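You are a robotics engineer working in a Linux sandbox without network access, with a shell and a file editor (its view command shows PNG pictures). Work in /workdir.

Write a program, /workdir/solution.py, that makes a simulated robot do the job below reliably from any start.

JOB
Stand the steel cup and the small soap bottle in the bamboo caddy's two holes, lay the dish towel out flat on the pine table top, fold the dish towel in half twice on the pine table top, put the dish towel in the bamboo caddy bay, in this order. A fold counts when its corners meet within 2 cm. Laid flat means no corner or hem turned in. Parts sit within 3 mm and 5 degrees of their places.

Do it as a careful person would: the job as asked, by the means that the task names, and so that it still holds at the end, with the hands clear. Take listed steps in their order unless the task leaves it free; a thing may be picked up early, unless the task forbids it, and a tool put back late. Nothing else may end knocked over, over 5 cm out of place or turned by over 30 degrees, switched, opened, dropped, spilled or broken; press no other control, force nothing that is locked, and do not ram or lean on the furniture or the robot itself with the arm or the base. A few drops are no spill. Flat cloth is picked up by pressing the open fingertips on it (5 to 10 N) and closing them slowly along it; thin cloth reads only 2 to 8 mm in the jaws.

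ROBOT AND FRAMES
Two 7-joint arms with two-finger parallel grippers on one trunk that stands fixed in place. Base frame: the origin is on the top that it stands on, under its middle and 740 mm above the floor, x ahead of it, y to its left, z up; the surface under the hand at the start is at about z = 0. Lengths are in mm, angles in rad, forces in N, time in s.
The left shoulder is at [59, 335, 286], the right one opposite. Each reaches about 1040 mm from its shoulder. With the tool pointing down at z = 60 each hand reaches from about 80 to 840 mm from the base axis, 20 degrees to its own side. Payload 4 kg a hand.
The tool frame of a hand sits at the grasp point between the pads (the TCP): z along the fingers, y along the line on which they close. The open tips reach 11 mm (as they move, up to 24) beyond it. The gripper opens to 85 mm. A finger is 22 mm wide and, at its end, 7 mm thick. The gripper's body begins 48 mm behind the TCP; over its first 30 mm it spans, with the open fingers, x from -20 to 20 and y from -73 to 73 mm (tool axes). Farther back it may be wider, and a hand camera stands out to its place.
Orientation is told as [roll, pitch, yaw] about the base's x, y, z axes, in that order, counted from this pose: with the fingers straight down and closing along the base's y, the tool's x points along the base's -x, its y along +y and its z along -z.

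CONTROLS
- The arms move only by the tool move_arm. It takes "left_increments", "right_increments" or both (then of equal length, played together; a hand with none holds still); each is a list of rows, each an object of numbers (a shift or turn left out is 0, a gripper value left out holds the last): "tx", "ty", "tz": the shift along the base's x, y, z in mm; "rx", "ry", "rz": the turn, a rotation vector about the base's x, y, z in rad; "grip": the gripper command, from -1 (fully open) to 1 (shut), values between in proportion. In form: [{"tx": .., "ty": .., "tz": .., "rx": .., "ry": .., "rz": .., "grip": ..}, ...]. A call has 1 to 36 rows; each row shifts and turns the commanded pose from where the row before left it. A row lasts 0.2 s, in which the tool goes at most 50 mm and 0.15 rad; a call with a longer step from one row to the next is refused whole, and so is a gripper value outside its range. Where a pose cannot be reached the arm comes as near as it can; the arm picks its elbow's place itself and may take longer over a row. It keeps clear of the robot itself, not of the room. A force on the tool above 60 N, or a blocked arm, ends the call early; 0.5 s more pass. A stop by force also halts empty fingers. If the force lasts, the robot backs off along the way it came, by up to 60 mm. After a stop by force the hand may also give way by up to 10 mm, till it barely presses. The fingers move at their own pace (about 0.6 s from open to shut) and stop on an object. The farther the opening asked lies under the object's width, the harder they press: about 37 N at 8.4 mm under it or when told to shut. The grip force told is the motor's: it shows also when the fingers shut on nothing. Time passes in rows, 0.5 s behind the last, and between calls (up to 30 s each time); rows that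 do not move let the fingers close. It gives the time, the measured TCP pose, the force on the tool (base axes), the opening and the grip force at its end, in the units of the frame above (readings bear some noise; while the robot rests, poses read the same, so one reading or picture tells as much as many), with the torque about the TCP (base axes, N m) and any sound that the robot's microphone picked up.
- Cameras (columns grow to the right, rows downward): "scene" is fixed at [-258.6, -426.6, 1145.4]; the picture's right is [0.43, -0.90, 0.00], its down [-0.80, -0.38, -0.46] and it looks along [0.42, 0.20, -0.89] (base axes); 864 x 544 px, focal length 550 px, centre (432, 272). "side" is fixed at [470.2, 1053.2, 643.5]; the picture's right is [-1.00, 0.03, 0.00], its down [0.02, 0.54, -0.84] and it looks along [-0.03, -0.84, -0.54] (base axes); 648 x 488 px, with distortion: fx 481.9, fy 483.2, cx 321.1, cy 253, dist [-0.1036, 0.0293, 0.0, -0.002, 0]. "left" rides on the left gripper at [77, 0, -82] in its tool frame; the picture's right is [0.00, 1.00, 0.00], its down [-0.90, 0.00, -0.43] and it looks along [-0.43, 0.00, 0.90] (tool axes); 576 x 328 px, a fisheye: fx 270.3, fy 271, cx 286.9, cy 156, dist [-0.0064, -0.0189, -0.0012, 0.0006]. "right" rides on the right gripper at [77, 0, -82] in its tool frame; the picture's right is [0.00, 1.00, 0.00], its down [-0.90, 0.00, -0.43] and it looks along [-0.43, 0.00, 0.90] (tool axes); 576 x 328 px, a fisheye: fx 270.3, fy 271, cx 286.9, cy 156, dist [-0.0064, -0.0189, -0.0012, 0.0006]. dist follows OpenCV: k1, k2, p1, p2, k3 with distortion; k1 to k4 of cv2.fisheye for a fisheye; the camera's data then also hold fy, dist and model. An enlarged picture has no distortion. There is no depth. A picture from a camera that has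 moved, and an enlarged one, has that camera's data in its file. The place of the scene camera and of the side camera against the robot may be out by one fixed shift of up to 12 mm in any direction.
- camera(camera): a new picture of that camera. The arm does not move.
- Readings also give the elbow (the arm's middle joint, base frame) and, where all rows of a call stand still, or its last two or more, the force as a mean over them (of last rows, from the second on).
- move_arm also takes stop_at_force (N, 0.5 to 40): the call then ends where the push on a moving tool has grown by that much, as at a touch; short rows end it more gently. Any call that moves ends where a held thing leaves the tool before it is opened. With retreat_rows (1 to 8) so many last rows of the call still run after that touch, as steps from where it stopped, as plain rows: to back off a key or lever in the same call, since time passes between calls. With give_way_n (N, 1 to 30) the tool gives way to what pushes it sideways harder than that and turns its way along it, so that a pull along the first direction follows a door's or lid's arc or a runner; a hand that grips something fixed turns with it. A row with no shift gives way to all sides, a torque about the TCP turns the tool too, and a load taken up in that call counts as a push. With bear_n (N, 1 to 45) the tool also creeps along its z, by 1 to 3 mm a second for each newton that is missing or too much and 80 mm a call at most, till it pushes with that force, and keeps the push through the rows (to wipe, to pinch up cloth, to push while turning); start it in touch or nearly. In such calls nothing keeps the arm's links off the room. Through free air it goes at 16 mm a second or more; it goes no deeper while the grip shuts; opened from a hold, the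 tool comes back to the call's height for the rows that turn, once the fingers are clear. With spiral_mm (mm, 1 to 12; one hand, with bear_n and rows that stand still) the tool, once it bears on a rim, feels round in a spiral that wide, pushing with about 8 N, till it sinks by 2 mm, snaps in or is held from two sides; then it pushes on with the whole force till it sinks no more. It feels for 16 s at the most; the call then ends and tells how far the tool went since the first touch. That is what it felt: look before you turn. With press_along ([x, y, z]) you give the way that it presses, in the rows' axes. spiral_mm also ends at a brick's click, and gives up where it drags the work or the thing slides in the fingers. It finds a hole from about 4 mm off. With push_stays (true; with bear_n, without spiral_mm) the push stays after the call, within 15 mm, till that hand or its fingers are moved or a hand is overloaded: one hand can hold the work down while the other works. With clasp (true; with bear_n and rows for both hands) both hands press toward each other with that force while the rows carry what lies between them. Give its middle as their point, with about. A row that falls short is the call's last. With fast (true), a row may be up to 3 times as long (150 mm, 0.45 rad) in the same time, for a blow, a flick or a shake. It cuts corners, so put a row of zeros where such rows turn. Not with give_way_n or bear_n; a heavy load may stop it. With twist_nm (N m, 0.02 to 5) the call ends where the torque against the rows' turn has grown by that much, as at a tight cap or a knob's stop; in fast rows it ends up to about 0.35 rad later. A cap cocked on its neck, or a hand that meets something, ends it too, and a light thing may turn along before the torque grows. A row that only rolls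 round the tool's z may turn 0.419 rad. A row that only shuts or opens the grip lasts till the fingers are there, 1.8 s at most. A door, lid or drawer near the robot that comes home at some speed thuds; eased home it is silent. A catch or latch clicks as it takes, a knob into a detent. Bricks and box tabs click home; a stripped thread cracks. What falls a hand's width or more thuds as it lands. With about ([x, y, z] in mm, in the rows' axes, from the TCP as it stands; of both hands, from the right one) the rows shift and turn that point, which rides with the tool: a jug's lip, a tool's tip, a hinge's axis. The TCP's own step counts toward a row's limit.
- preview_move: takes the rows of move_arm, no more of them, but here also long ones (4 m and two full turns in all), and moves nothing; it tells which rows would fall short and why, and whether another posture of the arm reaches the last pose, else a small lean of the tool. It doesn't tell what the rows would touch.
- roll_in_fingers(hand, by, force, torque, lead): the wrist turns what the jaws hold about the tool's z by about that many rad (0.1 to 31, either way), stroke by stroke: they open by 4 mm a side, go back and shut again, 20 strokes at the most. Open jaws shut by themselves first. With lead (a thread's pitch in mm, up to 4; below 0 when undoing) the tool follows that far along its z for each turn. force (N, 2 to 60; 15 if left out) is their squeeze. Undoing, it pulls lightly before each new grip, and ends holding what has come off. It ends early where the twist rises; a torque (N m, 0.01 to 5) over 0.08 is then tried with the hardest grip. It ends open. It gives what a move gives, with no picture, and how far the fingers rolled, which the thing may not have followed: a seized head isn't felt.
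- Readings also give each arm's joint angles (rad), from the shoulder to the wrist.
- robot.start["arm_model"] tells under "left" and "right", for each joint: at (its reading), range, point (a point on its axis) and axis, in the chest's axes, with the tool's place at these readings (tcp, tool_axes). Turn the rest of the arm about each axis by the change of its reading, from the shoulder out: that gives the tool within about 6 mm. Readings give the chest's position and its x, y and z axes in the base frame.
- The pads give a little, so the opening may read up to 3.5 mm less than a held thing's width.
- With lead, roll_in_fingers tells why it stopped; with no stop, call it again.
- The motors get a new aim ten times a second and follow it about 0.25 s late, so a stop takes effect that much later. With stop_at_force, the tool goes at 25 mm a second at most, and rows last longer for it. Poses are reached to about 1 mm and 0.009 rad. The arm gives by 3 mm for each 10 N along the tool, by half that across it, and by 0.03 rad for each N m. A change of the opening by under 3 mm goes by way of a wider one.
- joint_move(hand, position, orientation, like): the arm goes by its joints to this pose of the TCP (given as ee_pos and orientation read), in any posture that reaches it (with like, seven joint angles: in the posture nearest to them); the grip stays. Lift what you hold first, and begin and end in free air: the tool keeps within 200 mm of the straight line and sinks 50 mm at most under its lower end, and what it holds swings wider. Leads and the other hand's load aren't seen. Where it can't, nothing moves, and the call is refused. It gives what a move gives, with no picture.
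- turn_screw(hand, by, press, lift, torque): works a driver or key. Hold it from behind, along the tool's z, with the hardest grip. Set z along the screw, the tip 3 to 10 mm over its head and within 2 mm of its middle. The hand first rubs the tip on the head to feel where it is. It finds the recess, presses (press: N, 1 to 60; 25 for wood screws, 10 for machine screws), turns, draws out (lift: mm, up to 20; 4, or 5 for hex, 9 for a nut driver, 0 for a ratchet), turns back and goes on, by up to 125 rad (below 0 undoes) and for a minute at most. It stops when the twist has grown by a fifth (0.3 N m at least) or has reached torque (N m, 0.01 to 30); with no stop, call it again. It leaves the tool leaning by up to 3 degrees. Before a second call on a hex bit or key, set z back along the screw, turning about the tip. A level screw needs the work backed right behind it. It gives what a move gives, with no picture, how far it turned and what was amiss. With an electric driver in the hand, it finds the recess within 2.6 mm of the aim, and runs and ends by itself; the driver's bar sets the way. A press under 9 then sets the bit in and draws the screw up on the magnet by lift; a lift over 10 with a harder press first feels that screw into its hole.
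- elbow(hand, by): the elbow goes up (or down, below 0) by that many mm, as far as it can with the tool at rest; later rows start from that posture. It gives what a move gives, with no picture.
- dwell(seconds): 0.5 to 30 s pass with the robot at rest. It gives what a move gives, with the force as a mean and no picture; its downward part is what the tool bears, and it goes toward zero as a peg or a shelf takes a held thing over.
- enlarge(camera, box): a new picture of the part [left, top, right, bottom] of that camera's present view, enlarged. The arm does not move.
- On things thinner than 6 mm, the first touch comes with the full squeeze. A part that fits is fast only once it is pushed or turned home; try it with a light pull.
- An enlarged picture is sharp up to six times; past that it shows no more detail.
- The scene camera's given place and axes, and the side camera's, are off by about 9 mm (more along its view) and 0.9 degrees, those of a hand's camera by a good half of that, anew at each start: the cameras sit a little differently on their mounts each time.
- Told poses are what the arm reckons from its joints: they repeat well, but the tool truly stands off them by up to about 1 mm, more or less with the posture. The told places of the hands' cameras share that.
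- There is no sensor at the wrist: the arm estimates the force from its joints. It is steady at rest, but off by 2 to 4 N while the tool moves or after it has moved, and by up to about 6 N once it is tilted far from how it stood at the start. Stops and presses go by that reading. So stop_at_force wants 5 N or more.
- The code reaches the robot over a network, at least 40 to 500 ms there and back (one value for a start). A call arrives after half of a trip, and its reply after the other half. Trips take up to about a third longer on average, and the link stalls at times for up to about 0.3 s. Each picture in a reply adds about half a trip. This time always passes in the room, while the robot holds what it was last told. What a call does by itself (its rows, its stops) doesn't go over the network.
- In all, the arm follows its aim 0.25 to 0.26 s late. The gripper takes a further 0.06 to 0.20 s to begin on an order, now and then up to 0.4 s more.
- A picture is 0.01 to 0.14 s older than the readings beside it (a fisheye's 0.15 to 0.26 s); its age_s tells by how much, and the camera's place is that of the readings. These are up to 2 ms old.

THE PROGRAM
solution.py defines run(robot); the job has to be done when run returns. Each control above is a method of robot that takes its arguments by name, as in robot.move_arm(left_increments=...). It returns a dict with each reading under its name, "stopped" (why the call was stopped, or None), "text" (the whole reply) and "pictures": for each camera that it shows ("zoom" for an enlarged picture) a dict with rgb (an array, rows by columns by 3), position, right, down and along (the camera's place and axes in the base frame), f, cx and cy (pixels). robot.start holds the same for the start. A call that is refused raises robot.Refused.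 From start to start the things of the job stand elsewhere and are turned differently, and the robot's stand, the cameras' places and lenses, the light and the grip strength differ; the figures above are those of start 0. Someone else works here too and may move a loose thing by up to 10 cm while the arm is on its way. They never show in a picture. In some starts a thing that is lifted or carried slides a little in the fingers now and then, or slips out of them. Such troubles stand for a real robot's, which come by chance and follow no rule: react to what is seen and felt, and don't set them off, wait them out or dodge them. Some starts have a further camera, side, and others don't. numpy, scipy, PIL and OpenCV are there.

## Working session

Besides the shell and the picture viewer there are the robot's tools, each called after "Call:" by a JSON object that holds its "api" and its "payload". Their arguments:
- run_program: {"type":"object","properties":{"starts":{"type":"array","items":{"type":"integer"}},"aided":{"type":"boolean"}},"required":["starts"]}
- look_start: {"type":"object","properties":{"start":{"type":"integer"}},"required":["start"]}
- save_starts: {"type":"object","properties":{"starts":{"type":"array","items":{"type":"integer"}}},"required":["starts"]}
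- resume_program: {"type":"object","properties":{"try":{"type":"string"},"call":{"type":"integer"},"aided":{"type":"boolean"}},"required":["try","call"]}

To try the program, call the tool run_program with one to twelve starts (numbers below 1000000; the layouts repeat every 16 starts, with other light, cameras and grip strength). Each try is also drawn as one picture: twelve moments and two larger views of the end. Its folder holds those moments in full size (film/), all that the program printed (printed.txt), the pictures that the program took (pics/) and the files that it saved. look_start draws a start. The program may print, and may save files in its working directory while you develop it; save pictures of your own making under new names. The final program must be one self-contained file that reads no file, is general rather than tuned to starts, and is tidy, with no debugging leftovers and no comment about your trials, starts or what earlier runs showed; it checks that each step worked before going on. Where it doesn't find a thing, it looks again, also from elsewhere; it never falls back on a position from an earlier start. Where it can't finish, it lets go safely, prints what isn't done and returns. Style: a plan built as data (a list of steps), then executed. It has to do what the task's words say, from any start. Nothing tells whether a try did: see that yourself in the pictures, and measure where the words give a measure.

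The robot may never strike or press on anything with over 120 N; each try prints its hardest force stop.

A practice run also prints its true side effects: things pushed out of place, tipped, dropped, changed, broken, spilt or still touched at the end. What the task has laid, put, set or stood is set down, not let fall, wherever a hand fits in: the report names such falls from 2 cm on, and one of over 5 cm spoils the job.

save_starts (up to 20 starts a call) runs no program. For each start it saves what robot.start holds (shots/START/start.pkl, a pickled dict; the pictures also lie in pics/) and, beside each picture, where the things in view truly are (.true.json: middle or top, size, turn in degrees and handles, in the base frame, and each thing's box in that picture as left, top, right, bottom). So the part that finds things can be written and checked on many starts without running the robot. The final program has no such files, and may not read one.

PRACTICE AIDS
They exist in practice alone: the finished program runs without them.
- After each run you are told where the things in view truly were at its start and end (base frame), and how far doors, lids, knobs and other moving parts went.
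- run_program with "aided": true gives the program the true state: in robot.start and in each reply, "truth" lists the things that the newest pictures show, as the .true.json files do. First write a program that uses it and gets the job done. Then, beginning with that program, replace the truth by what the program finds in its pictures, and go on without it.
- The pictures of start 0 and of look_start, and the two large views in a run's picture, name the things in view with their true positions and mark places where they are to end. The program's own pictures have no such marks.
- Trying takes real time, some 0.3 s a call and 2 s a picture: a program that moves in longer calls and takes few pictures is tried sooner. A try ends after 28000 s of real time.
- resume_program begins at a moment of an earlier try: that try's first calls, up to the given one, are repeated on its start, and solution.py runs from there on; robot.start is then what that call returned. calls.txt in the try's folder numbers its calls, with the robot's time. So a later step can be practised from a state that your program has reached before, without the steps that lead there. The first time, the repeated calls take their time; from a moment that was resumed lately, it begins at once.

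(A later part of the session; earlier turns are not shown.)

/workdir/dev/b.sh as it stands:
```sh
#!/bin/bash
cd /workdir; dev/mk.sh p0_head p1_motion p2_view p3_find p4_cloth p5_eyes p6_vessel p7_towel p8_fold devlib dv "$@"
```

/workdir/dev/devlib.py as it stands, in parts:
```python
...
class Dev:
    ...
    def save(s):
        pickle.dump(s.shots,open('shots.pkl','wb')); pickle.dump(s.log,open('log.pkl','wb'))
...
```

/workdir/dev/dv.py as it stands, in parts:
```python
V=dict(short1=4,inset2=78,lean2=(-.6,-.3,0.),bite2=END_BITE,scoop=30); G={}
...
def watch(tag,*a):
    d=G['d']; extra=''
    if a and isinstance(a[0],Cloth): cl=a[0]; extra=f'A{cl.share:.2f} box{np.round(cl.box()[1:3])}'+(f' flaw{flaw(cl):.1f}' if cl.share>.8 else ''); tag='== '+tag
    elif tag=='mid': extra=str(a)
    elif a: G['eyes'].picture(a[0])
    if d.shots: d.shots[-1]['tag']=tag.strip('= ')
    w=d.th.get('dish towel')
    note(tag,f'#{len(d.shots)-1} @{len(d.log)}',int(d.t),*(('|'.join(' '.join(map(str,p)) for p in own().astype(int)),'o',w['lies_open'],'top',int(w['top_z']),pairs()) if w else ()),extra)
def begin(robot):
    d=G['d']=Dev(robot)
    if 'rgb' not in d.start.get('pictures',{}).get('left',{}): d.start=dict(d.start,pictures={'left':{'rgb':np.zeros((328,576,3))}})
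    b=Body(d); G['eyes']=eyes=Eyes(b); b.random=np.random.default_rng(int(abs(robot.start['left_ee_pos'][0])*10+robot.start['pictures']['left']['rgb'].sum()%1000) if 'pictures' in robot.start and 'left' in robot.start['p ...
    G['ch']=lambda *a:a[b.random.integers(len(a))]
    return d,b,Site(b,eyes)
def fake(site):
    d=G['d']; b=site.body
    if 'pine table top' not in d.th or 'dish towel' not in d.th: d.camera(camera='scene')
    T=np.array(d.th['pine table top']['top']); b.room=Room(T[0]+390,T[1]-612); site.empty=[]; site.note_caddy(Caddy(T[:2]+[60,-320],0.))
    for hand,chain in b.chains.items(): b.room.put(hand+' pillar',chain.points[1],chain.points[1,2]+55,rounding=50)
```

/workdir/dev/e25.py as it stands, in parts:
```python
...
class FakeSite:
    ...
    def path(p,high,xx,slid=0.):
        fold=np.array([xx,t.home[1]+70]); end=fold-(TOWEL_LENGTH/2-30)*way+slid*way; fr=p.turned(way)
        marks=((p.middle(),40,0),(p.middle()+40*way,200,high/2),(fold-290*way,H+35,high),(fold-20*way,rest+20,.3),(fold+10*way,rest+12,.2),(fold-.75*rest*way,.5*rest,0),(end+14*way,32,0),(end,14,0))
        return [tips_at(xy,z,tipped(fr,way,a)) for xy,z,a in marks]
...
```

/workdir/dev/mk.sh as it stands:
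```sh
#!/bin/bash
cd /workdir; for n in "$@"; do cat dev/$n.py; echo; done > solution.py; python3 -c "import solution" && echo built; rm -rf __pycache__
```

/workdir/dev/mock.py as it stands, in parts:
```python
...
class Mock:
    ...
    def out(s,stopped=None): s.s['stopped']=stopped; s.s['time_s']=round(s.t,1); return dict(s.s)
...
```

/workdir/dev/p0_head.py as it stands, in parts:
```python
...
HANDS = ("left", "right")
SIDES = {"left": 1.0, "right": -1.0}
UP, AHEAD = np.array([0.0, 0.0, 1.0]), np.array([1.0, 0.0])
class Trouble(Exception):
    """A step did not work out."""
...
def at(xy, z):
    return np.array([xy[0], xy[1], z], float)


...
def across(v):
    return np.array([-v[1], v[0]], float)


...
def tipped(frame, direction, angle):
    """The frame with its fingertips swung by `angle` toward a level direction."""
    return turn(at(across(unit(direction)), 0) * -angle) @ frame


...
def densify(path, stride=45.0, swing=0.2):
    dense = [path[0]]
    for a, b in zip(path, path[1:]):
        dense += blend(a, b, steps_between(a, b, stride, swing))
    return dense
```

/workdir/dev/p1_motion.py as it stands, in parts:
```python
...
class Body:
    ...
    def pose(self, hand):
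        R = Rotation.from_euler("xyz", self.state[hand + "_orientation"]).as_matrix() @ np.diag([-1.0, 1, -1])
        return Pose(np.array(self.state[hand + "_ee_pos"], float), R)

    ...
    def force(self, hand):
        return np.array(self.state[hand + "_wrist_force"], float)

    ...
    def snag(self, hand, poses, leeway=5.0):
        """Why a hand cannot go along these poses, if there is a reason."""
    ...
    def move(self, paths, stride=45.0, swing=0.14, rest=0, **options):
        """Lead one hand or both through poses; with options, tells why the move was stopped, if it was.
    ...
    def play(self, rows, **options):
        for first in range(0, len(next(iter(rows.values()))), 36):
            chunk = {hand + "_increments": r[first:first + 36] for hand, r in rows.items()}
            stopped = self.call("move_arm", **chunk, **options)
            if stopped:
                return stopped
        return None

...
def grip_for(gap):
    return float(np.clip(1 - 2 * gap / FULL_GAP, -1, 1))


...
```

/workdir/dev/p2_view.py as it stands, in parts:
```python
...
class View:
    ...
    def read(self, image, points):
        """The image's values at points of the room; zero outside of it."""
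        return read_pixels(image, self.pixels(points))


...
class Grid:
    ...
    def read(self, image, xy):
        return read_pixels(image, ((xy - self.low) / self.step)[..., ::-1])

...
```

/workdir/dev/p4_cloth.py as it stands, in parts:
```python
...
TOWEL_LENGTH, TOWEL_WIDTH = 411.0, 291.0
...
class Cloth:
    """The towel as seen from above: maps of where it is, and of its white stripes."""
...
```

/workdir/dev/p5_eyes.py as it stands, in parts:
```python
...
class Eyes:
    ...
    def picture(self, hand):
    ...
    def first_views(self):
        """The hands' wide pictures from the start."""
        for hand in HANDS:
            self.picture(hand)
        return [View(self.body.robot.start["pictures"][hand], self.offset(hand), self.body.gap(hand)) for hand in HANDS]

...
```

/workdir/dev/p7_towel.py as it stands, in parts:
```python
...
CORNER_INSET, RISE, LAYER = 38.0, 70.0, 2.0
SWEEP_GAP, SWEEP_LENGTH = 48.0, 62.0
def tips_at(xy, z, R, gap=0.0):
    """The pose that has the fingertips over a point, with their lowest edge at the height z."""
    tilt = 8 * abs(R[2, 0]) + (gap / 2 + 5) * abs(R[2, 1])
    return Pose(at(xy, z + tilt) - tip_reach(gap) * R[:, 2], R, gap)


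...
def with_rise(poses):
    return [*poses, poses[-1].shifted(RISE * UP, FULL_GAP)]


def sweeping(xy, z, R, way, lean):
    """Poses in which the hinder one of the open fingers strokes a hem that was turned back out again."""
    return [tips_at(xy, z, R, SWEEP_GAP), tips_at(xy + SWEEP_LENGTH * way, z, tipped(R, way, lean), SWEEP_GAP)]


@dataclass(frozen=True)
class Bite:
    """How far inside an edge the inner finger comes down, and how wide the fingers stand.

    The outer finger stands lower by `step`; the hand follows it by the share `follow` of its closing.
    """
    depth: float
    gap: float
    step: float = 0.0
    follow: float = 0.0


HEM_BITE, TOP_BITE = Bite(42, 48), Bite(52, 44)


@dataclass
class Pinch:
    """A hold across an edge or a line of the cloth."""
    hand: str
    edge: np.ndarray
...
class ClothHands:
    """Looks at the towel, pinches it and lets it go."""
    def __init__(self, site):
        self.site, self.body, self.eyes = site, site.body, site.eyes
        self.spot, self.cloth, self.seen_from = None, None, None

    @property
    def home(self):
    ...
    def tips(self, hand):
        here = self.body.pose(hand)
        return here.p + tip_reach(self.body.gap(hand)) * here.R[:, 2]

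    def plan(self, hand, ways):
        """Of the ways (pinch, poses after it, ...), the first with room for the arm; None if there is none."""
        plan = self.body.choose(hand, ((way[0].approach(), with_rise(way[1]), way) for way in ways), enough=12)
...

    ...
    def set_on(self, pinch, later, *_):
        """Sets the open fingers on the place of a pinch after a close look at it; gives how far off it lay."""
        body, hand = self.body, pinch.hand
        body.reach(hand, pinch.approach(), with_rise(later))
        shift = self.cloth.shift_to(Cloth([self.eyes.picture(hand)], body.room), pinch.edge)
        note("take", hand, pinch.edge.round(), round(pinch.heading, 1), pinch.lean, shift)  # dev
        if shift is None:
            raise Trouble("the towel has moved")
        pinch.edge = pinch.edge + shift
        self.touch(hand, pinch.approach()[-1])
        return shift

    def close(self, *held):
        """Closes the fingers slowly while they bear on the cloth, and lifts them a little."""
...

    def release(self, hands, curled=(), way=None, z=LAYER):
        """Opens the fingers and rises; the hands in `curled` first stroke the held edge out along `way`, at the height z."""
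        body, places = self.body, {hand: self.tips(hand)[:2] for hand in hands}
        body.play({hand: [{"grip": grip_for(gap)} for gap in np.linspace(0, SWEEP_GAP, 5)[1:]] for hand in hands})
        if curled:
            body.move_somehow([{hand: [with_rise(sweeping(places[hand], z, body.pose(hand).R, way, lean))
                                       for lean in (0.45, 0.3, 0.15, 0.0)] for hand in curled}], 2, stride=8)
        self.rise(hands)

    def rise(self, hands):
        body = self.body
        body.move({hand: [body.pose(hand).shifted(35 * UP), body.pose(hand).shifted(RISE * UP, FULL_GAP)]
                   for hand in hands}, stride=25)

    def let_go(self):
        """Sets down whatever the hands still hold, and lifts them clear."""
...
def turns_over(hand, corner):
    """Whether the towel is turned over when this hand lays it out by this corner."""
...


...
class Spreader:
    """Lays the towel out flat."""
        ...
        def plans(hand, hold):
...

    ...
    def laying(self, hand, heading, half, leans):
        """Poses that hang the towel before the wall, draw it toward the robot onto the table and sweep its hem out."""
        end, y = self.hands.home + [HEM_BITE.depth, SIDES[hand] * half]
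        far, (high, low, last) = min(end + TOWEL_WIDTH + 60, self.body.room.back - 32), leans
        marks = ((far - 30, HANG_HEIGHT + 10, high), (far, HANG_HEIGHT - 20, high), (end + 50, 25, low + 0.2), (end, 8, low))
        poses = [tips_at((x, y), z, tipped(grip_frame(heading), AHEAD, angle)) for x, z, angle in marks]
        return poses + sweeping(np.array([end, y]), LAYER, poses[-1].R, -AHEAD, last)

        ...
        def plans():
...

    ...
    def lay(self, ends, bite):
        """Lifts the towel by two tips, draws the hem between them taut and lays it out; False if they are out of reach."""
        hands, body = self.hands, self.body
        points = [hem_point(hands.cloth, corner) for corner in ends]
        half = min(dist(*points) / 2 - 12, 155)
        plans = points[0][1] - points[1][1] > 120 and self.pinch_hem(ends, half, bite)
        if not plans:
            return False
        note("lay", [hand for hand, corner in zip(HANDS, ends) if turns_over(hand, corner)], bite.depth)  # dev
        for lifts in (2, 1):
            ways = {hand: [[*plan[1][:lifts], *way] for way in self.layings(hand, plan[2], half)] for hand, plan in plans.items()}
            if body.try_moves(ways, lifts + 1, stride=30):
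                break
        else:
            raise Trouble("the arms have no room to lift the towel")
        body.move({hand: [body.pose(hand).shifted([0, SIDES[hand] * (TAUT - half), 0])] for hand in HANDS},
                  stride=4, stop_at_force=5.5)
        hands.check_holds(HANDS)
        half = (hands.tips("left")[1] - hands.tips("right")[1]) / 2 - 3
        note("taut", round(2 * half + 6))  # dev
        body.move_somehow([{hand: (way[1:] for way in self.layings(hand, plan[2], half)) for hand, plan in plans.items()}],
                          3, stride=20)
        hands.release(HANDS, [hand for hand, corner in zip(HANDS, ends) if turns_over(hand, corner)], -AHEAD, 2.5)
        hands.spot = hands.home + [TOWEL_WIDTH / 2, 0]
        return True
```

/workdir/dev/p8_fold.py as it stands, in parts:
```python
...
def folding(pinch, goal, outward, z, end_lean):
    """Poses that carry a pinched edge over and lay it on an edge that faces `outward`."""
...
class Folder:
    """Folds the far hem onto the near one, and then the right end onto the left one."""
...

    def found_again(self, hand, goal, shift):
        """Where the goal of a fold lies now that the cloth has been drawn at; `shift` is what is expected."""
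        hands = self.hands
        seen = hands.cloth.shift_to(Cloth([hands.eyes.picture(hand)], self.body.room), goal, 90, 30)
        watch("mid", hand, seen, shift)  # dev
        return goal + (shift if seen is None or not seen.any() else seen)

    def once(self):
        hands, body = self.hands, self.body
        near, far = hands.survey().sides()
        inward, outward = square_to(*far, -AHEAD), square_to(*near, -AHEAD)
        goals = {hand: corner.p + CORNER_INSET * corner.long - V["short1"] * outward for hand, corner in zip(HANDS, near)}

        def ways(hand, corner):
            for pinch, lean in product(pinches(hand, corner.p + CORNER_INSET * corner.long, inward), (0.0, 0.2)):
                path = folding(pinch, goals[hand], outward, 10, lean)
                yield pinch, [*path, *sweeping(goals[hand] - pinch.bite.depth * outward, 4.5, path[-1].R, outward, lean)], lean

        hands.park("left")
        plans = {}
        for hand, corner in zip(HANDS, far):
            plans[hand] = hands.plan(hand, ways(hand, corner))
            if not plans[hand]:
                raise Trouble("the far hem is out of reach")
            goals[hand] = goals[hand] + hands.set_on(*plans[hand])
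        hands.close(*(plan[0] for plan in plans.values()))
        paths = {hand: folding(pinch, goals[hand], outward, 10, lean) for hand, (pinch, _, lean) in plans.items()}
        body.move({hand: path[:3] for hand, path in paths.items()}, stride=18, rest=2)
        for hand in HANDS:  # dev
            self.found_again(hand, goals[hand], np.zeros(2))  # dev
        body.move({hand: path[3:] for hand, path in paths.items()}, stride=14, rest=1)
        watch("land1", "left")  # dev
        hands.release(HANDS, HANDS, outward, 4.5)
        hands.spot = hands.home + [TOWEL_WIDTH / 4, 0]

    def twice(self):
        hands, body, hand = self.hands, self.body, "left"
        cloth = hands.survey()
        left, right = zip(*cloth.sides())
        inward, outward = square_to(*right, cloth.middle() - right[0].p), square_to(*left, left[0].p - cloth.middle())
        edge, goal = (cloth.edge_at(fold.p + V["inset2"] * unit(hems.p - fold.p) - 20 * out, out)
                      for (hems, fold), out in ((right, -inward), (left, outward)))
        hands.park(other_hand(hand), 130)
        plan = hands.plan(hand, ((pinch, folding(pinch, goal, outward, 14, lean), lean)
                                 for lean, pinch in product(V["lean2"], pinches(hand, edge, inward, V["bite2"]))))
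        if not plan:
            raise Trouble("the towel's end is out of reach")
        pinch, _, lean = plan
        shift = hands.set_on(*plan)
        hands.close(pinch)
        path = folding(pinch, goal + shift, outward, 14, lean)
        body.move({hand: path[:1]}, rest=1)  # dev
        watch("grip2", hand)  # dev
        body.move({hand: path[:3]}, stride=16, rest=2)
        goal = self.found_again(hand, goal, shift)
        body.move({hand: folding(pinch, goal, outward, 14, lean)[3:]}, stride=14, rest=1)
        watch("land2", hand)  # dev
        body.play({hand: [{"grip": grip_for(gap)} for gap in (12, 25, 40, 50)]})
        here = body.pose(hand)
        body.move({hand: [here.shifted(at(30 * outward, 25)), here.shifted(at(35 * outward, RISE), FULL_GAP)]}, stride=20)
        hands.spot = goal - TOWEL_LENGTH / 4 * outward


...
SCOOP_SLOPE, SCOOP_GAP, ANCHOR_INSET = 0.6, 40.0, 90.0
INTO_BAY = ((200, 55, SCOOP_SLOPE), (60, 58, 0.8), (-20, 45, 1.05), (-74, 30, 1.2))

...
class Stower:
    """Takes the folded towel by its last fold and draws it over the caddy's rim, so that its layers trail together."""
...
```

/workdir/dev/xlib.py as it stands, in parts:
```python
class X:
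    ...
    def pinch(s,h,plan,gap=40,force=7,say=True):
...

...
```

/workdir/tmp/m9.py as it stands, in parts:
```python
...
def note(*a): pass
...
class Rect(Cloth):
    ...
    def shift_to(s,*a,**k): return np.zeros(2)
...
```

View /workdir/tmp/a.png

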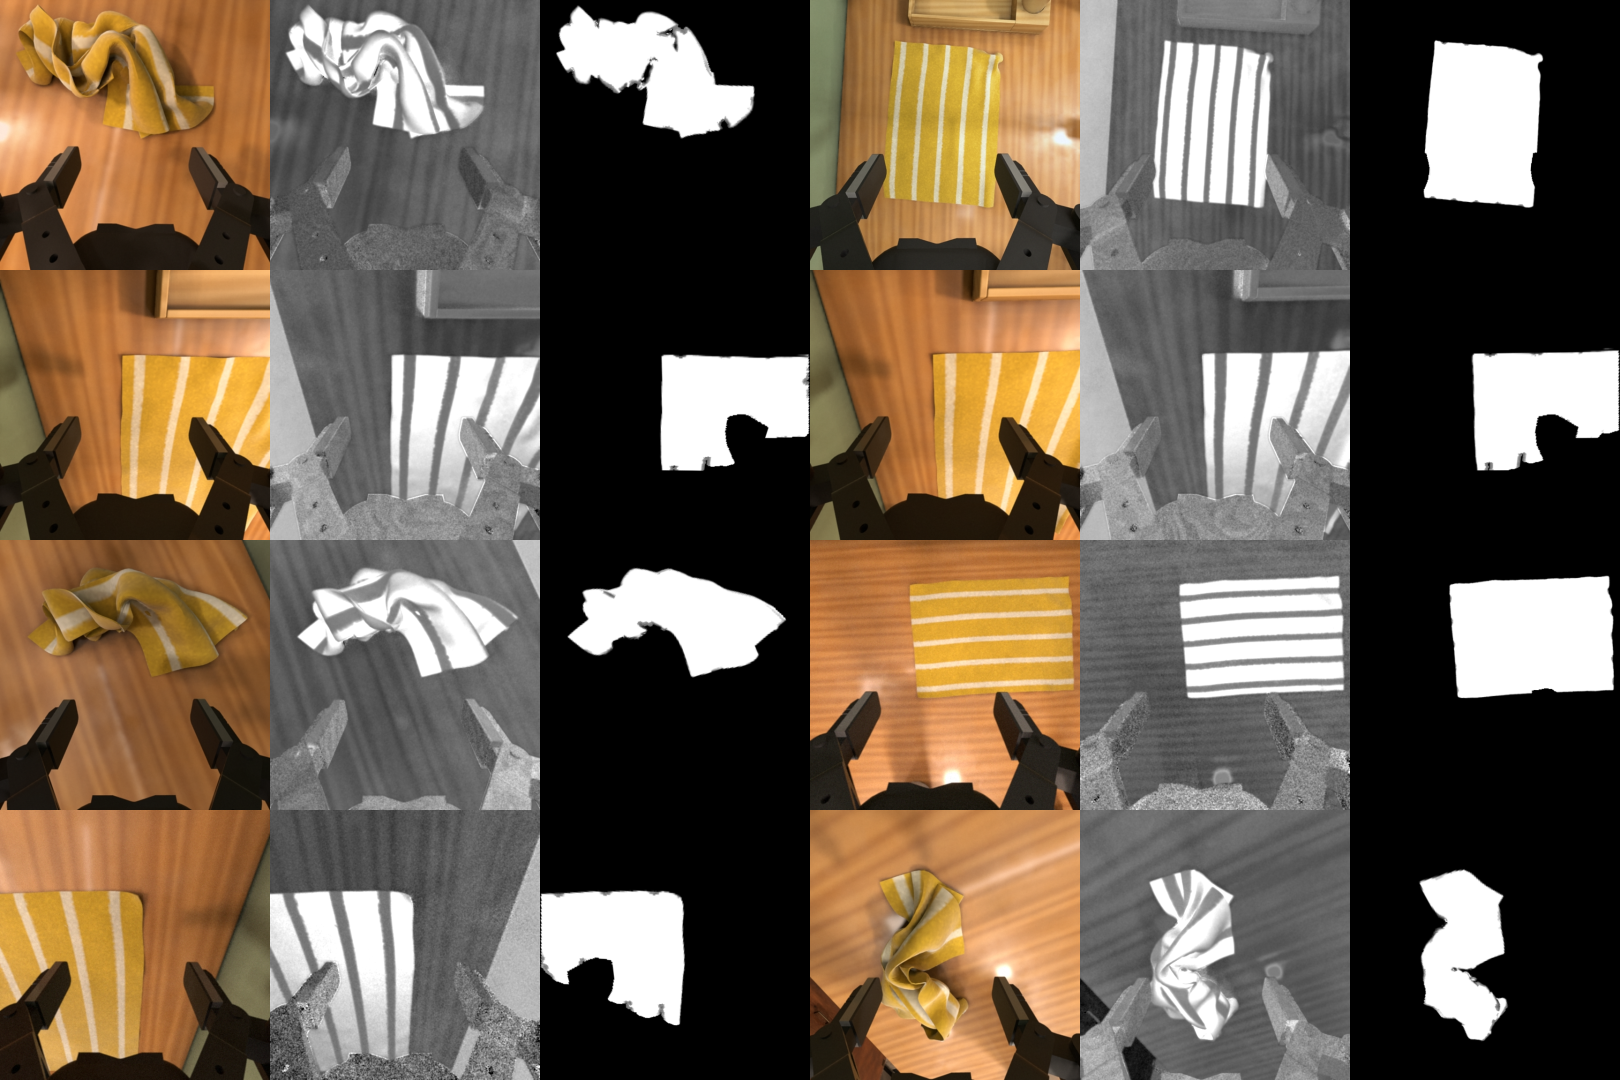

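```bash
cd /workdir; cp dev/p7_towel.py dev/p7_v5.py; cp dev/p8_fold.py dev/p8_v1.py; python3 - <<'E'
s=open('dev/p7_towel.py').read()
a=s.index("def sweeping("); b=s.index("@dataclass(frozen=True)\nclass Bite")
s=s[:a]+'''@dataclass
class Sweep:
    """The hinder one of the open fingers strokes a turned-back hem out along `way`, goes on to its corner and presses it."""
    way: np.ndarray
    to_corner: np.ndarray
    z: float
    floor: float

    def poses(self, xy, R, lean):
        end, last = xy + self.way, tipped(R, self.way, lean)
        return [tips_at(xy, self.z, R, SWEEP_GAP), tips_at(end, self.z, last, SWEEP_GAP),
                *(tips_at(end + self.to_corner, z, last, SWEEP_GAP) for z in (self.z, self.floor))]


def hem_sweep(hand, outward, z, floor):
    return Sweep(SWEEP_LENGTH * outward, -SIDES[hand] * (CORNER_INSET - 10) * across(outward), z, floor)


'''+s[b:]
a=s.index("    def release(self"); b=s.index("    def rise(self")
s=s[:a]+'''    def release(self, hands, sweeps=None, corner=True):
        """Opens the fingers and rises; the hands that have a sweep first stroke the held edge out."""
        body, places = self.body, {hand: self.tips(hand)[:2] for hand in hands}
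        body.play({hand: [{"grip": grip_for(gap)} for gap in np.linspace(0, SWEEP_GAP, 5)[1:]] for hand in hands})
        if sweeps:
            watch("opened", hands[0])  # dev
            ways = {hand: [sweep.poses(places[hand], body.pose(hand).R, lean) for lean in (0.45, 0.3, 0.15, 0.0)] for hand, sweep in sweeps.items()}
            ways = {hand: next((w for w in ways[hand] if not body.snag(hand, densify([body.pose(hand), *with_rise(w)]), 1.0)), ways[hand][-1]) for hand in ways}
            body.move({hand: w[:2] for hand, w in ways.items()}, stride=8)
            watch("swept", hands[0])  # dev
            if corner:
                body.move({hand: w[2:] for hand, w in ways.items()}, stride=8, rest=1)
                note("press", [body.force(hand)[2].round() for hand in ways])  # dev
        self.rise(hands)

'''+s[b:]
s=s.replace('''        self.spot, self.cloth, self.seen_from = None, None, None
''','''        self.spot, self.cloth, self.seen_from = None, None, None
        self.in_doubt = dict.fromkeys(HANDS, False)
''')
s=s.replace('''        if shift is None:
            raise Trouble("the towel has moved")
''','''        self.in_doubt[hand] = shift is None and not self.in_doubt[hand]
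        if self.in_doubt[hand]:
            raise Trouble("the towel seems to have moved")
        shift = np.zeros(2) if shift is None else shift
''')
s=s.replace("return poses + sweeping(np.array([end, y]), LAYER, poses[-1].R, -AHEAD, last)","return poses + hem_sweep(hand, -AHEAD, LAYER, 0).poses(np.array([end, y]), poses[-1].R, last)")
s=s.replace("hands.release(HANDS, [hand for hand, corner in zip(HANDS, ends) if turns_over(hand, corner)], -AHEAD, 2.5)",
"hands.release(HANDS, {hand: hem_sweep(hand, -AHEAD, V[\"z0\"], -1) for hand, corner in zip(HANDS, ends) if turns_over(hand, corner)}, V[\"c0\"])")
open('dev/p7_towel.py','w').write(s)

s=open('dev/p8_fold.py').read()
s=s.replace("yield pinch, [*path, *sweeping(goals[hand] - pinch.bite.depth * outward, 4.5, path[-1].R, outward, lean)], lean",
"yield pinch, [*path, *sweeps[hand].poses(goals[hand] - pinch.bite.depth * outward, path[-1].R, lean)], lean")
s=s.replace('''
        def ways(hand, corner):''','''        sweeps = {hand: hem_sweep(hand, outward, V["z1"], 1) for hand in HANDS}

        def ways(hand, corner):''')
a=s.index("            goals[hand] = goals[hand] + hands.set_on"); b=s.index("        hands.spot = hands.home + [TOWEL_WIDTH / 4, 0]")
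s=s[:a]+'''            shifts[hand] = hands.set_on(*plans[hand]) - HEM_BITE.gap / 2.4 * inward
        hands.close(*(plan[0] for plan in plans.values()))

        def paths():
            return {hand: folding(pinch, goals[hand] + shifts[hand], outward, 10, lean) for hand, (pinch, _, lean) in plans.items()}

        body.move({hand: path[:3] for hand, path in paths().items()}, stride=18, rest=2)
        shifts = {hand: self.shift_at(hand, goals[hand], shifts[hand]) for hand in HANDS}
        body.move({hand: path[3:] for hand, path in paths().items()}, stride=14, rest=1)
        watch("land1", "left")  # dev
        hands.release(HANDS, sweeps)
'''+s[b:]
s=s.replace("        plans = {}\n","        plans, shifts = {}, {}\n")
a=s.index("    def found_again"); b=s.index("    def once(")
s=s[:a]+'''    def shift_at(self, hand, goal, expected):
        """How far the goal of a fold has slid now that the cloth has been drawn at."""
        hands = self.hands
        seen = hands.cloth.shift_to(Cloth([hands.eyes.picture(hand)], self.body.room), goal, 90, 34)
        watch("mid", hand, seen, expected.round())  # dev
        return expected if seen is None or not seen.any() else seen

'''+s[b:]
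s=s.replace("goal = self.found_again(hand, goal, shift)","goal = goal + self.shift_at(hand, goal, shift)")
a=s.index("        body.play({hand: [{\"grip\": grip_for(gap)} for gap in (12, 25, 40, 50)]})"); b=s.index("        hands.spot = goal - TOWEL_LENGTH / 4")
s=s[:a]+'''        hands.release([hand], {hand: Sweep((V["bite2"].depth + 18) * outward, (TOWEL_WIDTH / 2 - V["inset2"] - 10) * across(outward), V["z2"], 5)})
'''+s[b:]
s=s.replace('''        body.move({hand: path[:1]}, rest=1)  # dev
        watch("grip2", hand)  # dev
''','')
s=s.replace("(-74, 30, 1.2)","(-80, 28, 1.25)")
open('dev/p8_fold.py','w').write(s)
E
sed -i 's/^V=dict(.*); G={}/V=dict(short1=2,inset2=76,lean2=(-.3,0.),bite2=END_BITE,scoop=22,z0=2.5,c0=True,z1=8,z2=12); G={}/' dev/dv.py
cat > dev/e30.py <<'E'
def run(robot):
    d,b,site=begin(robot); fake(site); t=ClothHands(site); S,F,W=Spreader(t),Folder(t),Stower(t); ch=G['ch']
    def attempt(f,n,*a):
        for k in range(n):
            try: f(*a); return True
            except Trouble as e: note('TROUBLE',f.__name__,e); t.let_go()
    try:
        G['eyes'].first_views(); _s=t.survey; cap=[340]
        def survey(*a):
            if d.t>cap[0]: raise TimeoutError
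            return _s(*a)
        t.survey=survey
        V.update(z0=ch(2.5,6),c0=True,z1=ch(6,9,13),z2=ch(11,16),lean2=ch((-.3,0.),(0.,-.3)),bite2=ch(Bite(52,60,3,1),Bite(47,55,3,1)),scoop=ch(18,23)); note(V)
        if attempt(S.spread,1):
            cap[0]=9999
            if attempt(F.once,2):
                watch('fold1',t.survey())
                if attempt(F.twice,2):
                    watch('fold2',t.survey())
                    if d.t<370 and attempt(W.stow,1): watch('stow',t.survey())
    except (Trouble,TimeoutError) as e: print('TROUBLE',repr(e)); note('END',e)
    finally: d.save()
E
dev/b.sh e30; cd tmp; python3 m9.py 0 7 4 | cut -c1-260
```

```text
built
layout 0 [320.   23.5] near True 58 5 | flip True 54 1 | once None 42 1 | twice None 38 1 | stow None 62 5 | 
layout 7 [267.   23.5] near True 57 5 | 
  left merit -1 miss 2.6 room -1 at [255. 222.  66.] ball 3 [215. 122. 617.] slack 10 j4 at [337. 181. 270.] own 7 mast 41 other 293 q0 [ 0.7  0.8  1.   1.7 -1.   1.2 -0.9]
  left merit -1 miss 2.6 room -1 at [255. 222.  66.] ball 3 [215. 122. 617.] slack 10 j4 at [337. 181. 270.] own 7 mast 41 other 293 q0 [ 0.7  0.8  1.   1.7 -1.   1.2  2.3]

  left merit -3 miss 1.4 room -3 at [255. 222.  66.] ball 3 [216. 126. 619.] slack 43 j4 at [369. 177. 325.] own 11 mast 36 other 286 q0 [ 0.7  0.8  1.1  1.9 -1.1  1.1 -1.1]
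  left merit -3 miss 1.4 room -3 at [255. 222.  66.] ball 3 [216. 126. 619.] slack 43 j4 at [369. 177. 325.] own 11 mast 36 other 286 q0 [ 0.7  0.8  1.1  1.9 -1.1  1.1  2.1]
flip True 97 14 | once None 66 8 | twice None 86 14 | stow None 79 10 | 
layout 4 [317.  123.5] near True 53 3 | 
  left merit -27 miss 0.4 room -21 at [532. 295. 131.] ball 3 [264. 402. 647.] slack -27 j4 at [329. 277. 325.] own 0 mast 95 other 420 q0 [-0.3  0.8 -0.1  1.4 -0.5  1.1  2.1]
  left merit -27 miss 2.3 room -23 at [556. 288. 107.] ball 3 [286. 418. 629.] slack -27 j4 at [329. 277. 325.] own 98 mast 155 other 443 q0 [-0.4  0.7 -0.4  1.6 -0.   0.8 -1.8]
flip True 79 8 | once None 46 3 | twice None 59 7 | stow None 60 5 | 
```

Call:
{"api": "run_program", "payload": {"starts": [160,161,162,163,164,166,167,168,169,172,174,175], "aided": true}}

```text
start 160: the program ran to its end; ended at 377 s after 165 calls; force stops 0; side effects: none; picture: runs/039_start160/film.png
truly, at the start (base frame, mm): steel brush cup middle [531.0, -520.0, 43.0], turned -88.0 degrees; small soap bottle middle [174.0, -535.0, 59.0], turned -99.0 degrees; dish towel middle [457.0, 392.0, 24.0], its own corners [[326.0, 427.0, 3.0], [436.0, 393.0, 2.0], [599.0, 332.0, 15.0], [430.0, 287.0, 1.0]], 24% lying open; pine table top top [348.0, -25.0, 0.0], turned -90.0 degrees; bamboo caddy bay top [444.0, -345.0, 6.0], turned -90.0 degrees; bamboo caddy middle [408.0, -345.0, 20.0], turned -90.0 degrees
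truly, at the end (base frame, mm): steel brush cup middle [531.0, -520.0, 43.0], turned -88.0 degrees; small soap bottle middle [174.0, -535.0, 59.0], turned -99.0 degrees; dish towel middle [462.0, -349.0, 16.0], its own corners [[443.0, -263.0, 37.0], [431.0, -263.0, 33.0], [414.0, -265.0, 59.0], [454.0, -227.0, 48.0]], 26% lying open; pine table top top [348.0, -25.0, 0.0], turned -90.0 degrees; bamboo caddy bay top [447.0, -358.0, 6.0], turned -92.0 degrees; bamboo caddy middle [410.0, -357.0, 20.0], turned -92.0 degrees

start 161: the program ran to its end; ended at 371 s after 173 calls; force stops 0; side effects: none; picture: runs/039_start161/film.png
truly, at the start (base frame, mm): steel brush cup middle [255.0, -636.0, 43.0], turned -173.0 degrees; small soap bottle middle [391.0, -652.0, 59.0], turned 114.0 degrees; dish towel middle [516.0, 309.0, 19.0], its own corners [[417.0, 399.0, 6.0], [515.0, 321.0, 1.0], [626.0, 209.0, 2.0], [508.0, 268.0, 6.0]], 24% lying open; pine table top top [348.0, -125.0, 0.0], turned -90.0 degrees; bamboo caddy bay top [444.0, -445.0, 6.0], turned -90.0 degrees; bamboo caddy middle [408.0, -445.0, 20.0], turned -90.0 degrees
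truly, at the end (base frame, mm): steel brush cup middle [255.0, -636.0, 43.0], turned -173.0 degrees; small soap bottle middle [391.0, -652.0, 59.0], turned 114.0 degrees; dish towel middle [390.0, 67.0, 5.0], its own corners [[322.0, 167.0, 1.0], [319.0, 161.0, 3.0], [323.0, 166.0, 6.0], [310.0, 156.0, 1.0]], 28% lying open; pine table top top [348.0, -125.0, 0.0], turned -90.0 degrees; bamboo caddy bay top [444.0, -445.0, 6.0], turned -90.0 degrees; bamboo caddy middle [408.0, -445.0, 20.0], turned -90.0 degrees

start 162: the program ran to its end; ended at 341 s after 159 calls; force stops 0; side effects: none; picture: runs/039_start162/film.png
truly, at the start (base frame, mm): steel brush cup middle [405.0, -625.0, 43.0], turned -160.0 degrees; small soap bottle middle [73.0, -646.0, 59.0], turned 32.0 degrees; dish towel middle [489.0, 345.0, 28.0], its own corners [[371.0, 369.0, 2.0], [468.0, 346.0, 1.0], [609.0, 317.0, 2.0], [500.0, 234.0, 1.0]], 20% lying open; pine table top top [348.0, -125.0, 0.0], turned -90.0 degrees; bamboo caddy bay top [444.0, -445.0, 6.0], turned -90.0 degrees; bamboo caddy middle [408.0, -445.0, 20.0], turned -90.0 degrees
truly, at the end (base frame, mm): steel brush cup middle [405.0, -625.0, 43.0], turned -160.0 degrees; small soap bottle middle [73.0, -646.0, 59.0], turned 32.0 degrees; dish towel middle [453.0, -453.0, 12.0], its own corners [[401.0, -361.0, 30.0], [398.0, -360.0, 28.0], [371.0, -369.0, 9.0], [404.0, -365.0, 42.0]], 26% lying open; pine table top top [348.0, -125.0, 0.0], turned -90.0 degrees; bamboo caddy bay top [447.0, -457.0, 6.0], turned -92.0 degrees; bamboo caddy middle [411.0, -456.0, 20.0], turned -92.0 degrees

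start 163: the program ran to its end; ended at 347 s after 173 calls; force stops 0; side effects: none; picture: runs/039_start163/film.png
truly, at the start (base frame, mm): steel brush cup middle [450.0, -506.0, 43.0], turned 35.0 degrees; small soap bottle middle [264.0, -549.0, 59.0], turned -79.0 degrees; dish towel middle [429.0, 356.0, 21.0], its own corners [[301.0, 362.0, 6.0], [411.0, 359.0, 1.0], [559.0, 358.0, 4.0], [456.0, 241.0, 1.0]], 23% lying open; pine table top top [348.0, -25.0, 0.0], turned -90.0 degrees; bamboo caddy bay top [444.0, -345.0, 6.0], turned -90.0 degrees; bamboo caddy middle [408.0, -345.0, 20.0], turned -90.0 degrees
truly, at the end (base frame, mm): steel brush cup middle [450.0, -528.0, 43.0], turned 35.0 degrees; small soap bottle middle [264.0, -549.0, 59.0], turned -79.0 degrees; dish towel middle [432.0, -353.0, 14.0], its own corners [[395.0, -264.0, 38.0], [375.0, -265.0, 46.0], [352.0, -295.0, 8.0], [434.0, -269.0, 18.0]], 23% lying open; pine table top top [348.0, -25.0, 0.0], turned -90.0 degrees; bamboo caddy bay top [447.0, -358.0, 6.0], turned -92.0 degrees; bamboo caddy middle [410.0, -356.0, 20.0], turned -92.0 degrees

start 164: the program ran to its end; ended at 360 s after 157 calls; force stops 0; side effects: none; picture: runs/039_start164/film.png
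truly, at the start (base frame, mm): steel brush cup middle [207.0, -421.0, 43.0], turned 118.0 degrees; small soap bottle middle [376.0, -436.0, 59.0], turned 106.0 degrees; dish towel middle [361.0, 504.0, 26.0], its own corners [[234.0, 499.0, 4.0], [341.0, 495.0, 1.0], [491.0, 505.0, 13.0], [338.0, 408.0, 1.0]], 24% lying open; pine table top top [298.0, 75.0, 0.0], turned -90.0 degrees; bamboo caddy bay top [394.0, -245.0, 6.0], turned -90.0 degrees; bamboo caddy middle [358.0, -245.0, 20.0], turned -90.0 degrees
truly, at the end (base frame, mm): steel brush cup middle [207.0, -421.0, 43.0], turned 118.0 degrees; small soap bottle middle [376.0, -436.0, 59.0], turned 106.0 degrees; dish towel middle [455.0, 128.0, 2.0], its own corners [[563.0, 335.0, 1.0], [307.0, 324.0, 14.0], [323.0, -82.0, 1.0], [606.0, -71.0, 7.0]], 96% lying open; pine table top top [298.0, 75.0, 0.0], turned -90.0 degrees; bamboo caddy bay top [394.0, -245.0, 6.0], turned -90.0 degrees; bamboo caddy middle [358.0, -245.0, 20.0], turned -90.0 degrees
TROUBLE TimeoutError()

start 166: the program ran to its end; ended at 359 s after 164 calls; force stops 0; side effects: none; picture: runs/039_start166/film.png
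truly, at the start (base frame, mm): steel brush cup middle [312.0, -553.0, 43.0], turned 96.0 degrees; small soap bottle middle [421.0, -520.0, 59.0], turned 16.0 degrees; dish towel middle [428.0, 367.0, 25.0], its own corners [[299.0, 347.0, 6.0], [418.0, 357.0, 1.0], [559.0, 350.0, 2.0], [409.0, 278.0, 1.0]], 23% lying open; pine table top top [348.0, -25.0, 0.0], turned -90.0 degrees; bamboo caddy bay top [444.0, -345.0, 6.0], turned -90.0 degrees; bamboo caddy middle [408.0, -345.0, 20.0], turned -90.0 degrees
truly, at the end (base frame, mm): steel brush cup middle [312.0, -553.0, 43.0], turned 96.0 degrees; small soap bottle middle [421.0, -520.0, 59.0], turned 16.0 degrees; dish towel middle [464.0, -349.0, 15.0], its own corners [[431.0, -267.0, 44.0], [413.0, -266.0, 43.0], [403.0, -261.0, 30.0], [426.0, -266.0, 39.0]], 24% lying open; pine table top top [348.0, -25.0, 0.0], turned -90.0 degrees; bamboo caddy bay top [446.0, -358.0, 6.0], turned -92.0 degrees; bamboo caddy middle [410.0, -357.0, 20.0], turned -92.0 degrees

start 167: the program ran to its end; ended at 404 s after 151 calls; force stops 0; side effects: pressed on table lamp with the arm or base; picture: runs/039_start167/film.png
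truly, at the start (base frame, mm): steel brush cup middle [27.0, -491.0, 43.0], turned 131.0 degrees; small soap bottle middle [339.0, -553.0, 59.0], turned -56.0 degrees; dish towel middle [340.0, 351.0, 18.0], its own corners [[250.0, 429.0, 4.0], [339.0, 354.0, 1.0], [435.0, 242.0, 2.0], [289.0, 250.0, 1.0]], 22% lying open; pine table top top [248.0, -25.0, 0.0], turned -90.0 degrees; bamboo caddy bay top [344.0, -345.0, 6.0], turned -90.0 degrees; bamboo caddy middle [308.0, -345.0, 20.0], turned -90.0 degrees
truly, at the end (base frame, mm): steel brush cup middle [27.0, -491.0, 43.0], turned 131.0 degrees; small soap bottle middle [339.0, -553.0, 59.0], turned -56.0 degrees; dish towel middle [412.0, -9.0, 1.0], its own corners [[265.0, 196.0, 4.0], [552.0, 198.0, 1.0], [561.0, -215.0, 7.0], [268.0, -212.0, 2.0]], 100% lying open; pine table top top [248.0, -25.0, 0.0], turned -90.0 degrees; bamboo caddy bay top [344.0, -345.0, 6.0], turned -90.0 degrees; bamboo caddy middle [308.0, -345.0, 20.0], turned -90.0 degrees
TROUBLE TimeoutError()

start 168: the program ran to its end; ended at 392 s after 165 calls; force stops 0; side effects: none; picture: runs/039_start168/film.png
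truly, at the start (base frame, mm): steel brush cup middle [456.0, -514.0, 43.0], turned 96.0 degrees; small soap bottle middle [241.0, -541.0, 59.0], turned -60.0 degrees; dish towel middle [453.0, 336.0, 19.0], its own corners [[319.0, 374.0, 3.0], [437.0, 335.0, 2.0], [588.0, 300.0, 2.0], [407.0, 240.0, 2.0]], 26% lying open; pine table top top [348.0, -25.0, 0.0], turned -90.0 degrees; bamboo caddy bay top [444.0, -345.0, 6.0], turned -90.0 degrees; bamboo caddy middle [408.0, -345.0, 20.0], turned -90.0 degrees
truly, at the end (base frame, mm): steel brush cup middle [456.0, -526.0, 43.0], turned 96.0 degrees; small soap bottle middle [241.0, -541.0, 59.0], turned -60.0 degrees; dish towel middle [463.0, -348.0, 12.0], its own corners [[424.0, -262.0, 43.0], [397.0, -262.0, 42.0], [378.0, -260.0, 18.0], [418.0, -263.0, 30.0]], 26% lying open; pine table top top [348.0, -25.0, 0.0], turned -90.0 degrees; bamboo caddy bay top [446.0, -357.0, 6.0], turned -92.0 degrees; bamboo caddy middle [410.0, -356.0, 20.0], turned -92.0 degrees

start 169: the program ran to its end; ended at 439 s after 190 calls; force stops 0; side effects: none; picture: runs/039_start169/film.png
truly, at the start (base frame, mm): steel brush cup middle [116.0, -709.0, 43.0], turned 132.0 degrees; small soap bottle middle [87.0, -630.0, 59.0], turned -88.0 degrees; dish towel middle [354.0, 263.0, 22.0], its own corners [[267.0, 357.0, 4.0], [348.0, 280.0, 1.0], [461.0, 167.0, 1.0], [325.0, 212.0, 1.0]], 22% lying open; pine table top top [298.0, -175.0, 0.0], turned -90.0 degrees; bamboo caddy bay top [394.0, -495.0, 6.0], turned -90.0 degrees; bamboo caddy middle [358.0, -495.0, 20.0], turned -90.0 degrees
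truly, at the end (base frame, mm): steel brush cup middle [116.0, -709.0, 43.0], turned 132.0 degrees; small soap bottle middle [87.0, -630.0, 59.0], turned -88.0 degrees; dish towel middle [390.0, -505.0, 13.0], its own corners [[320.0, -412.0, 23.0], [328.0, -411.0, 38.0], [321.0, -475.0, 15.0], [332.0, -413.0, 27.0]], 24% lying open; pine table top top [298.0, -175.0, 0.0], turned -90.0 degrees; bamboo caddy bay top [397.0, -508.0, 6.0], turned -92.0 degrees; bamboo caddy middle [360.0, -507.0, 20.0], turned -92.0 degrees

start 172: the program ran to its end; ended at 426 s after 196 calls; force stops 0; side effects: none; picture: runs/039_start172/film.png
truly, at the start (base frame, mm): steel brush cup middle [400.0, -443.0, 43.0], turned -71.0 degrees; small soap bottle middle [196.0, -406.0, 59.0], turned 54.0 degrees; dish towel middle [541.0, 448.0, 26.0], its own corners [[407.0, 469.0, 5.0], [528.0, 453.0, 1.0], [681.0, 418.0, 2.0], [549.0, 363.0, 1.0]], 21% lying open; pine table top top [348.0, 75.0, 0.0], turned -90.0 degrees; bamboo caddy bay top [444.0, -245.0, 6.0], turned -90.0 degrees; bamboo caddy middle [408.0, -245.0, 20.0], turned -90.0 degrees
truly, at the end (base frame, mm): steel brush cup middle [400.0, -443.0, 43.0], turned -71.0 degrees; small soap bottle middle [196.0, -406.0, 59.0], turned 54.0 degrees; dish towel middle [441.0, -248.0, 12.0], its own corners [[374.0, -158.0, 36.0], [387.0, -160.0, 33.0], [368.0, -164.0, 21.0], [368.0, -170.0, 18.0]], 25% lying open; pine table top top [348.0, 75.0, 0.0], turned -90.0 degrees; bamboo caddy bay top [446.0, -255.0, 6.0], turned -91.0 degrees; bamboo caddy middle [410.0, -254.0, 20.0], turned -91.0 degrees

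start 174: the program ran to its end; ended at 422 s after 197 calls; force stops 0; side effects: none; picture: runs/039_start174/film.png
truly, at the start (base frame, mm): steel brush cup middle [190.0, -455.0, 43.0], turned -100.0 degrees; small soap bottle middle [418.0, -464.0, 59.0], turned -103.0 degrees; dish towel middle [415.0, 440.0, 26.0], its own corners [[283.0, 442.0, 3.0], [406.0, 467.0, 1.0], [548.0, 437.0, 4.0], [418.0, 376.0, 4.0]], 20% lying open; pine table top top [348.0, 25.0, 0.0], turned -90.0 degrees; bamboo caddy bay top [444.0, -295.0, 6.0], turned -90.0 degrees; bamboo caddy middle [408.0, -295.0, 20.0], turned -90.0 degrees
truly, at the end (base frame, mm): steel brush cup middle [190.0, -455.0, 43.0], turned -100.0 degrees; small soap bottle middle [418.0, -464.0, 59.0], turned -103.0 degrees; dish towel middle [391.0, 164.0, 8.0], its own corners [[379.0, 266.0, 4.0], [318.0, 256.0, 15.0], [344.0, 234.0, 30.0], [401.0, 265.0, 17.0]], 26% lying open; pine table top top [348.0, 25.0, 0.0], turned -90.0 degrees; bamboo caddy bay top [444.0, -295.0, 6.0], turned -90.0 degrees; bamboo caddy middle [408.0, -295.0, 20.0], turned -90.0 degrees

start 175: the program ran to its end; ended at 441 s after 202 calls; force stops 0; side effects: none; picture: runs/039_start175/film.png
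truly, at the start (base frame, mm): steel brush cup middle [182.0, -513.0, 43.0], turned 127.0 degrees; small soap bottle middle [444.0, -543.0, 59.0], turned 71.0 degrees; dish towel middle [414.0, 397.0, 24.0], its own corners [[281.0, 395.0, 4.0], [380.0, 393.0, 1.0], [564.0, 409.0, 1.0], [423.0, 323.0, 1.0]], 21% lying open; pine table top top [348.0, -25.0, 0.0], turned -90.0 degrees; bamboo caddy bay top [444.0, -345.0, 6.0], turned -90.0 degrees; bamboo caddy middle [408.0, -345.0, 20.0], turned -90.0 degrees
truly, at the end (base frame, mm): steel brush cup middle [182.0, -513.0, 43.0], turned 127.0 degrees; small soap bottle middle [444.0, -543.0, 59.0], turned 71.0 degrees; dish towel middle [453.0, -356.0, 13.0], its own corners [[409.0, -261.0, 28.0], [412.0, -262.0, 29.0], [395.0, -265.0, 33.0], [357.0, -275.0, 13.0]], 27% lying open; pine table top top [348.0, -25.0, 0.0], turned -90.0 degrees; bamboo caddy bay top [446.0, -358.0, 6.0], turned -92.0 degrees; bamboo caddy middle [410.0, -357.0, 20.0], turned -92.0 degrees
```

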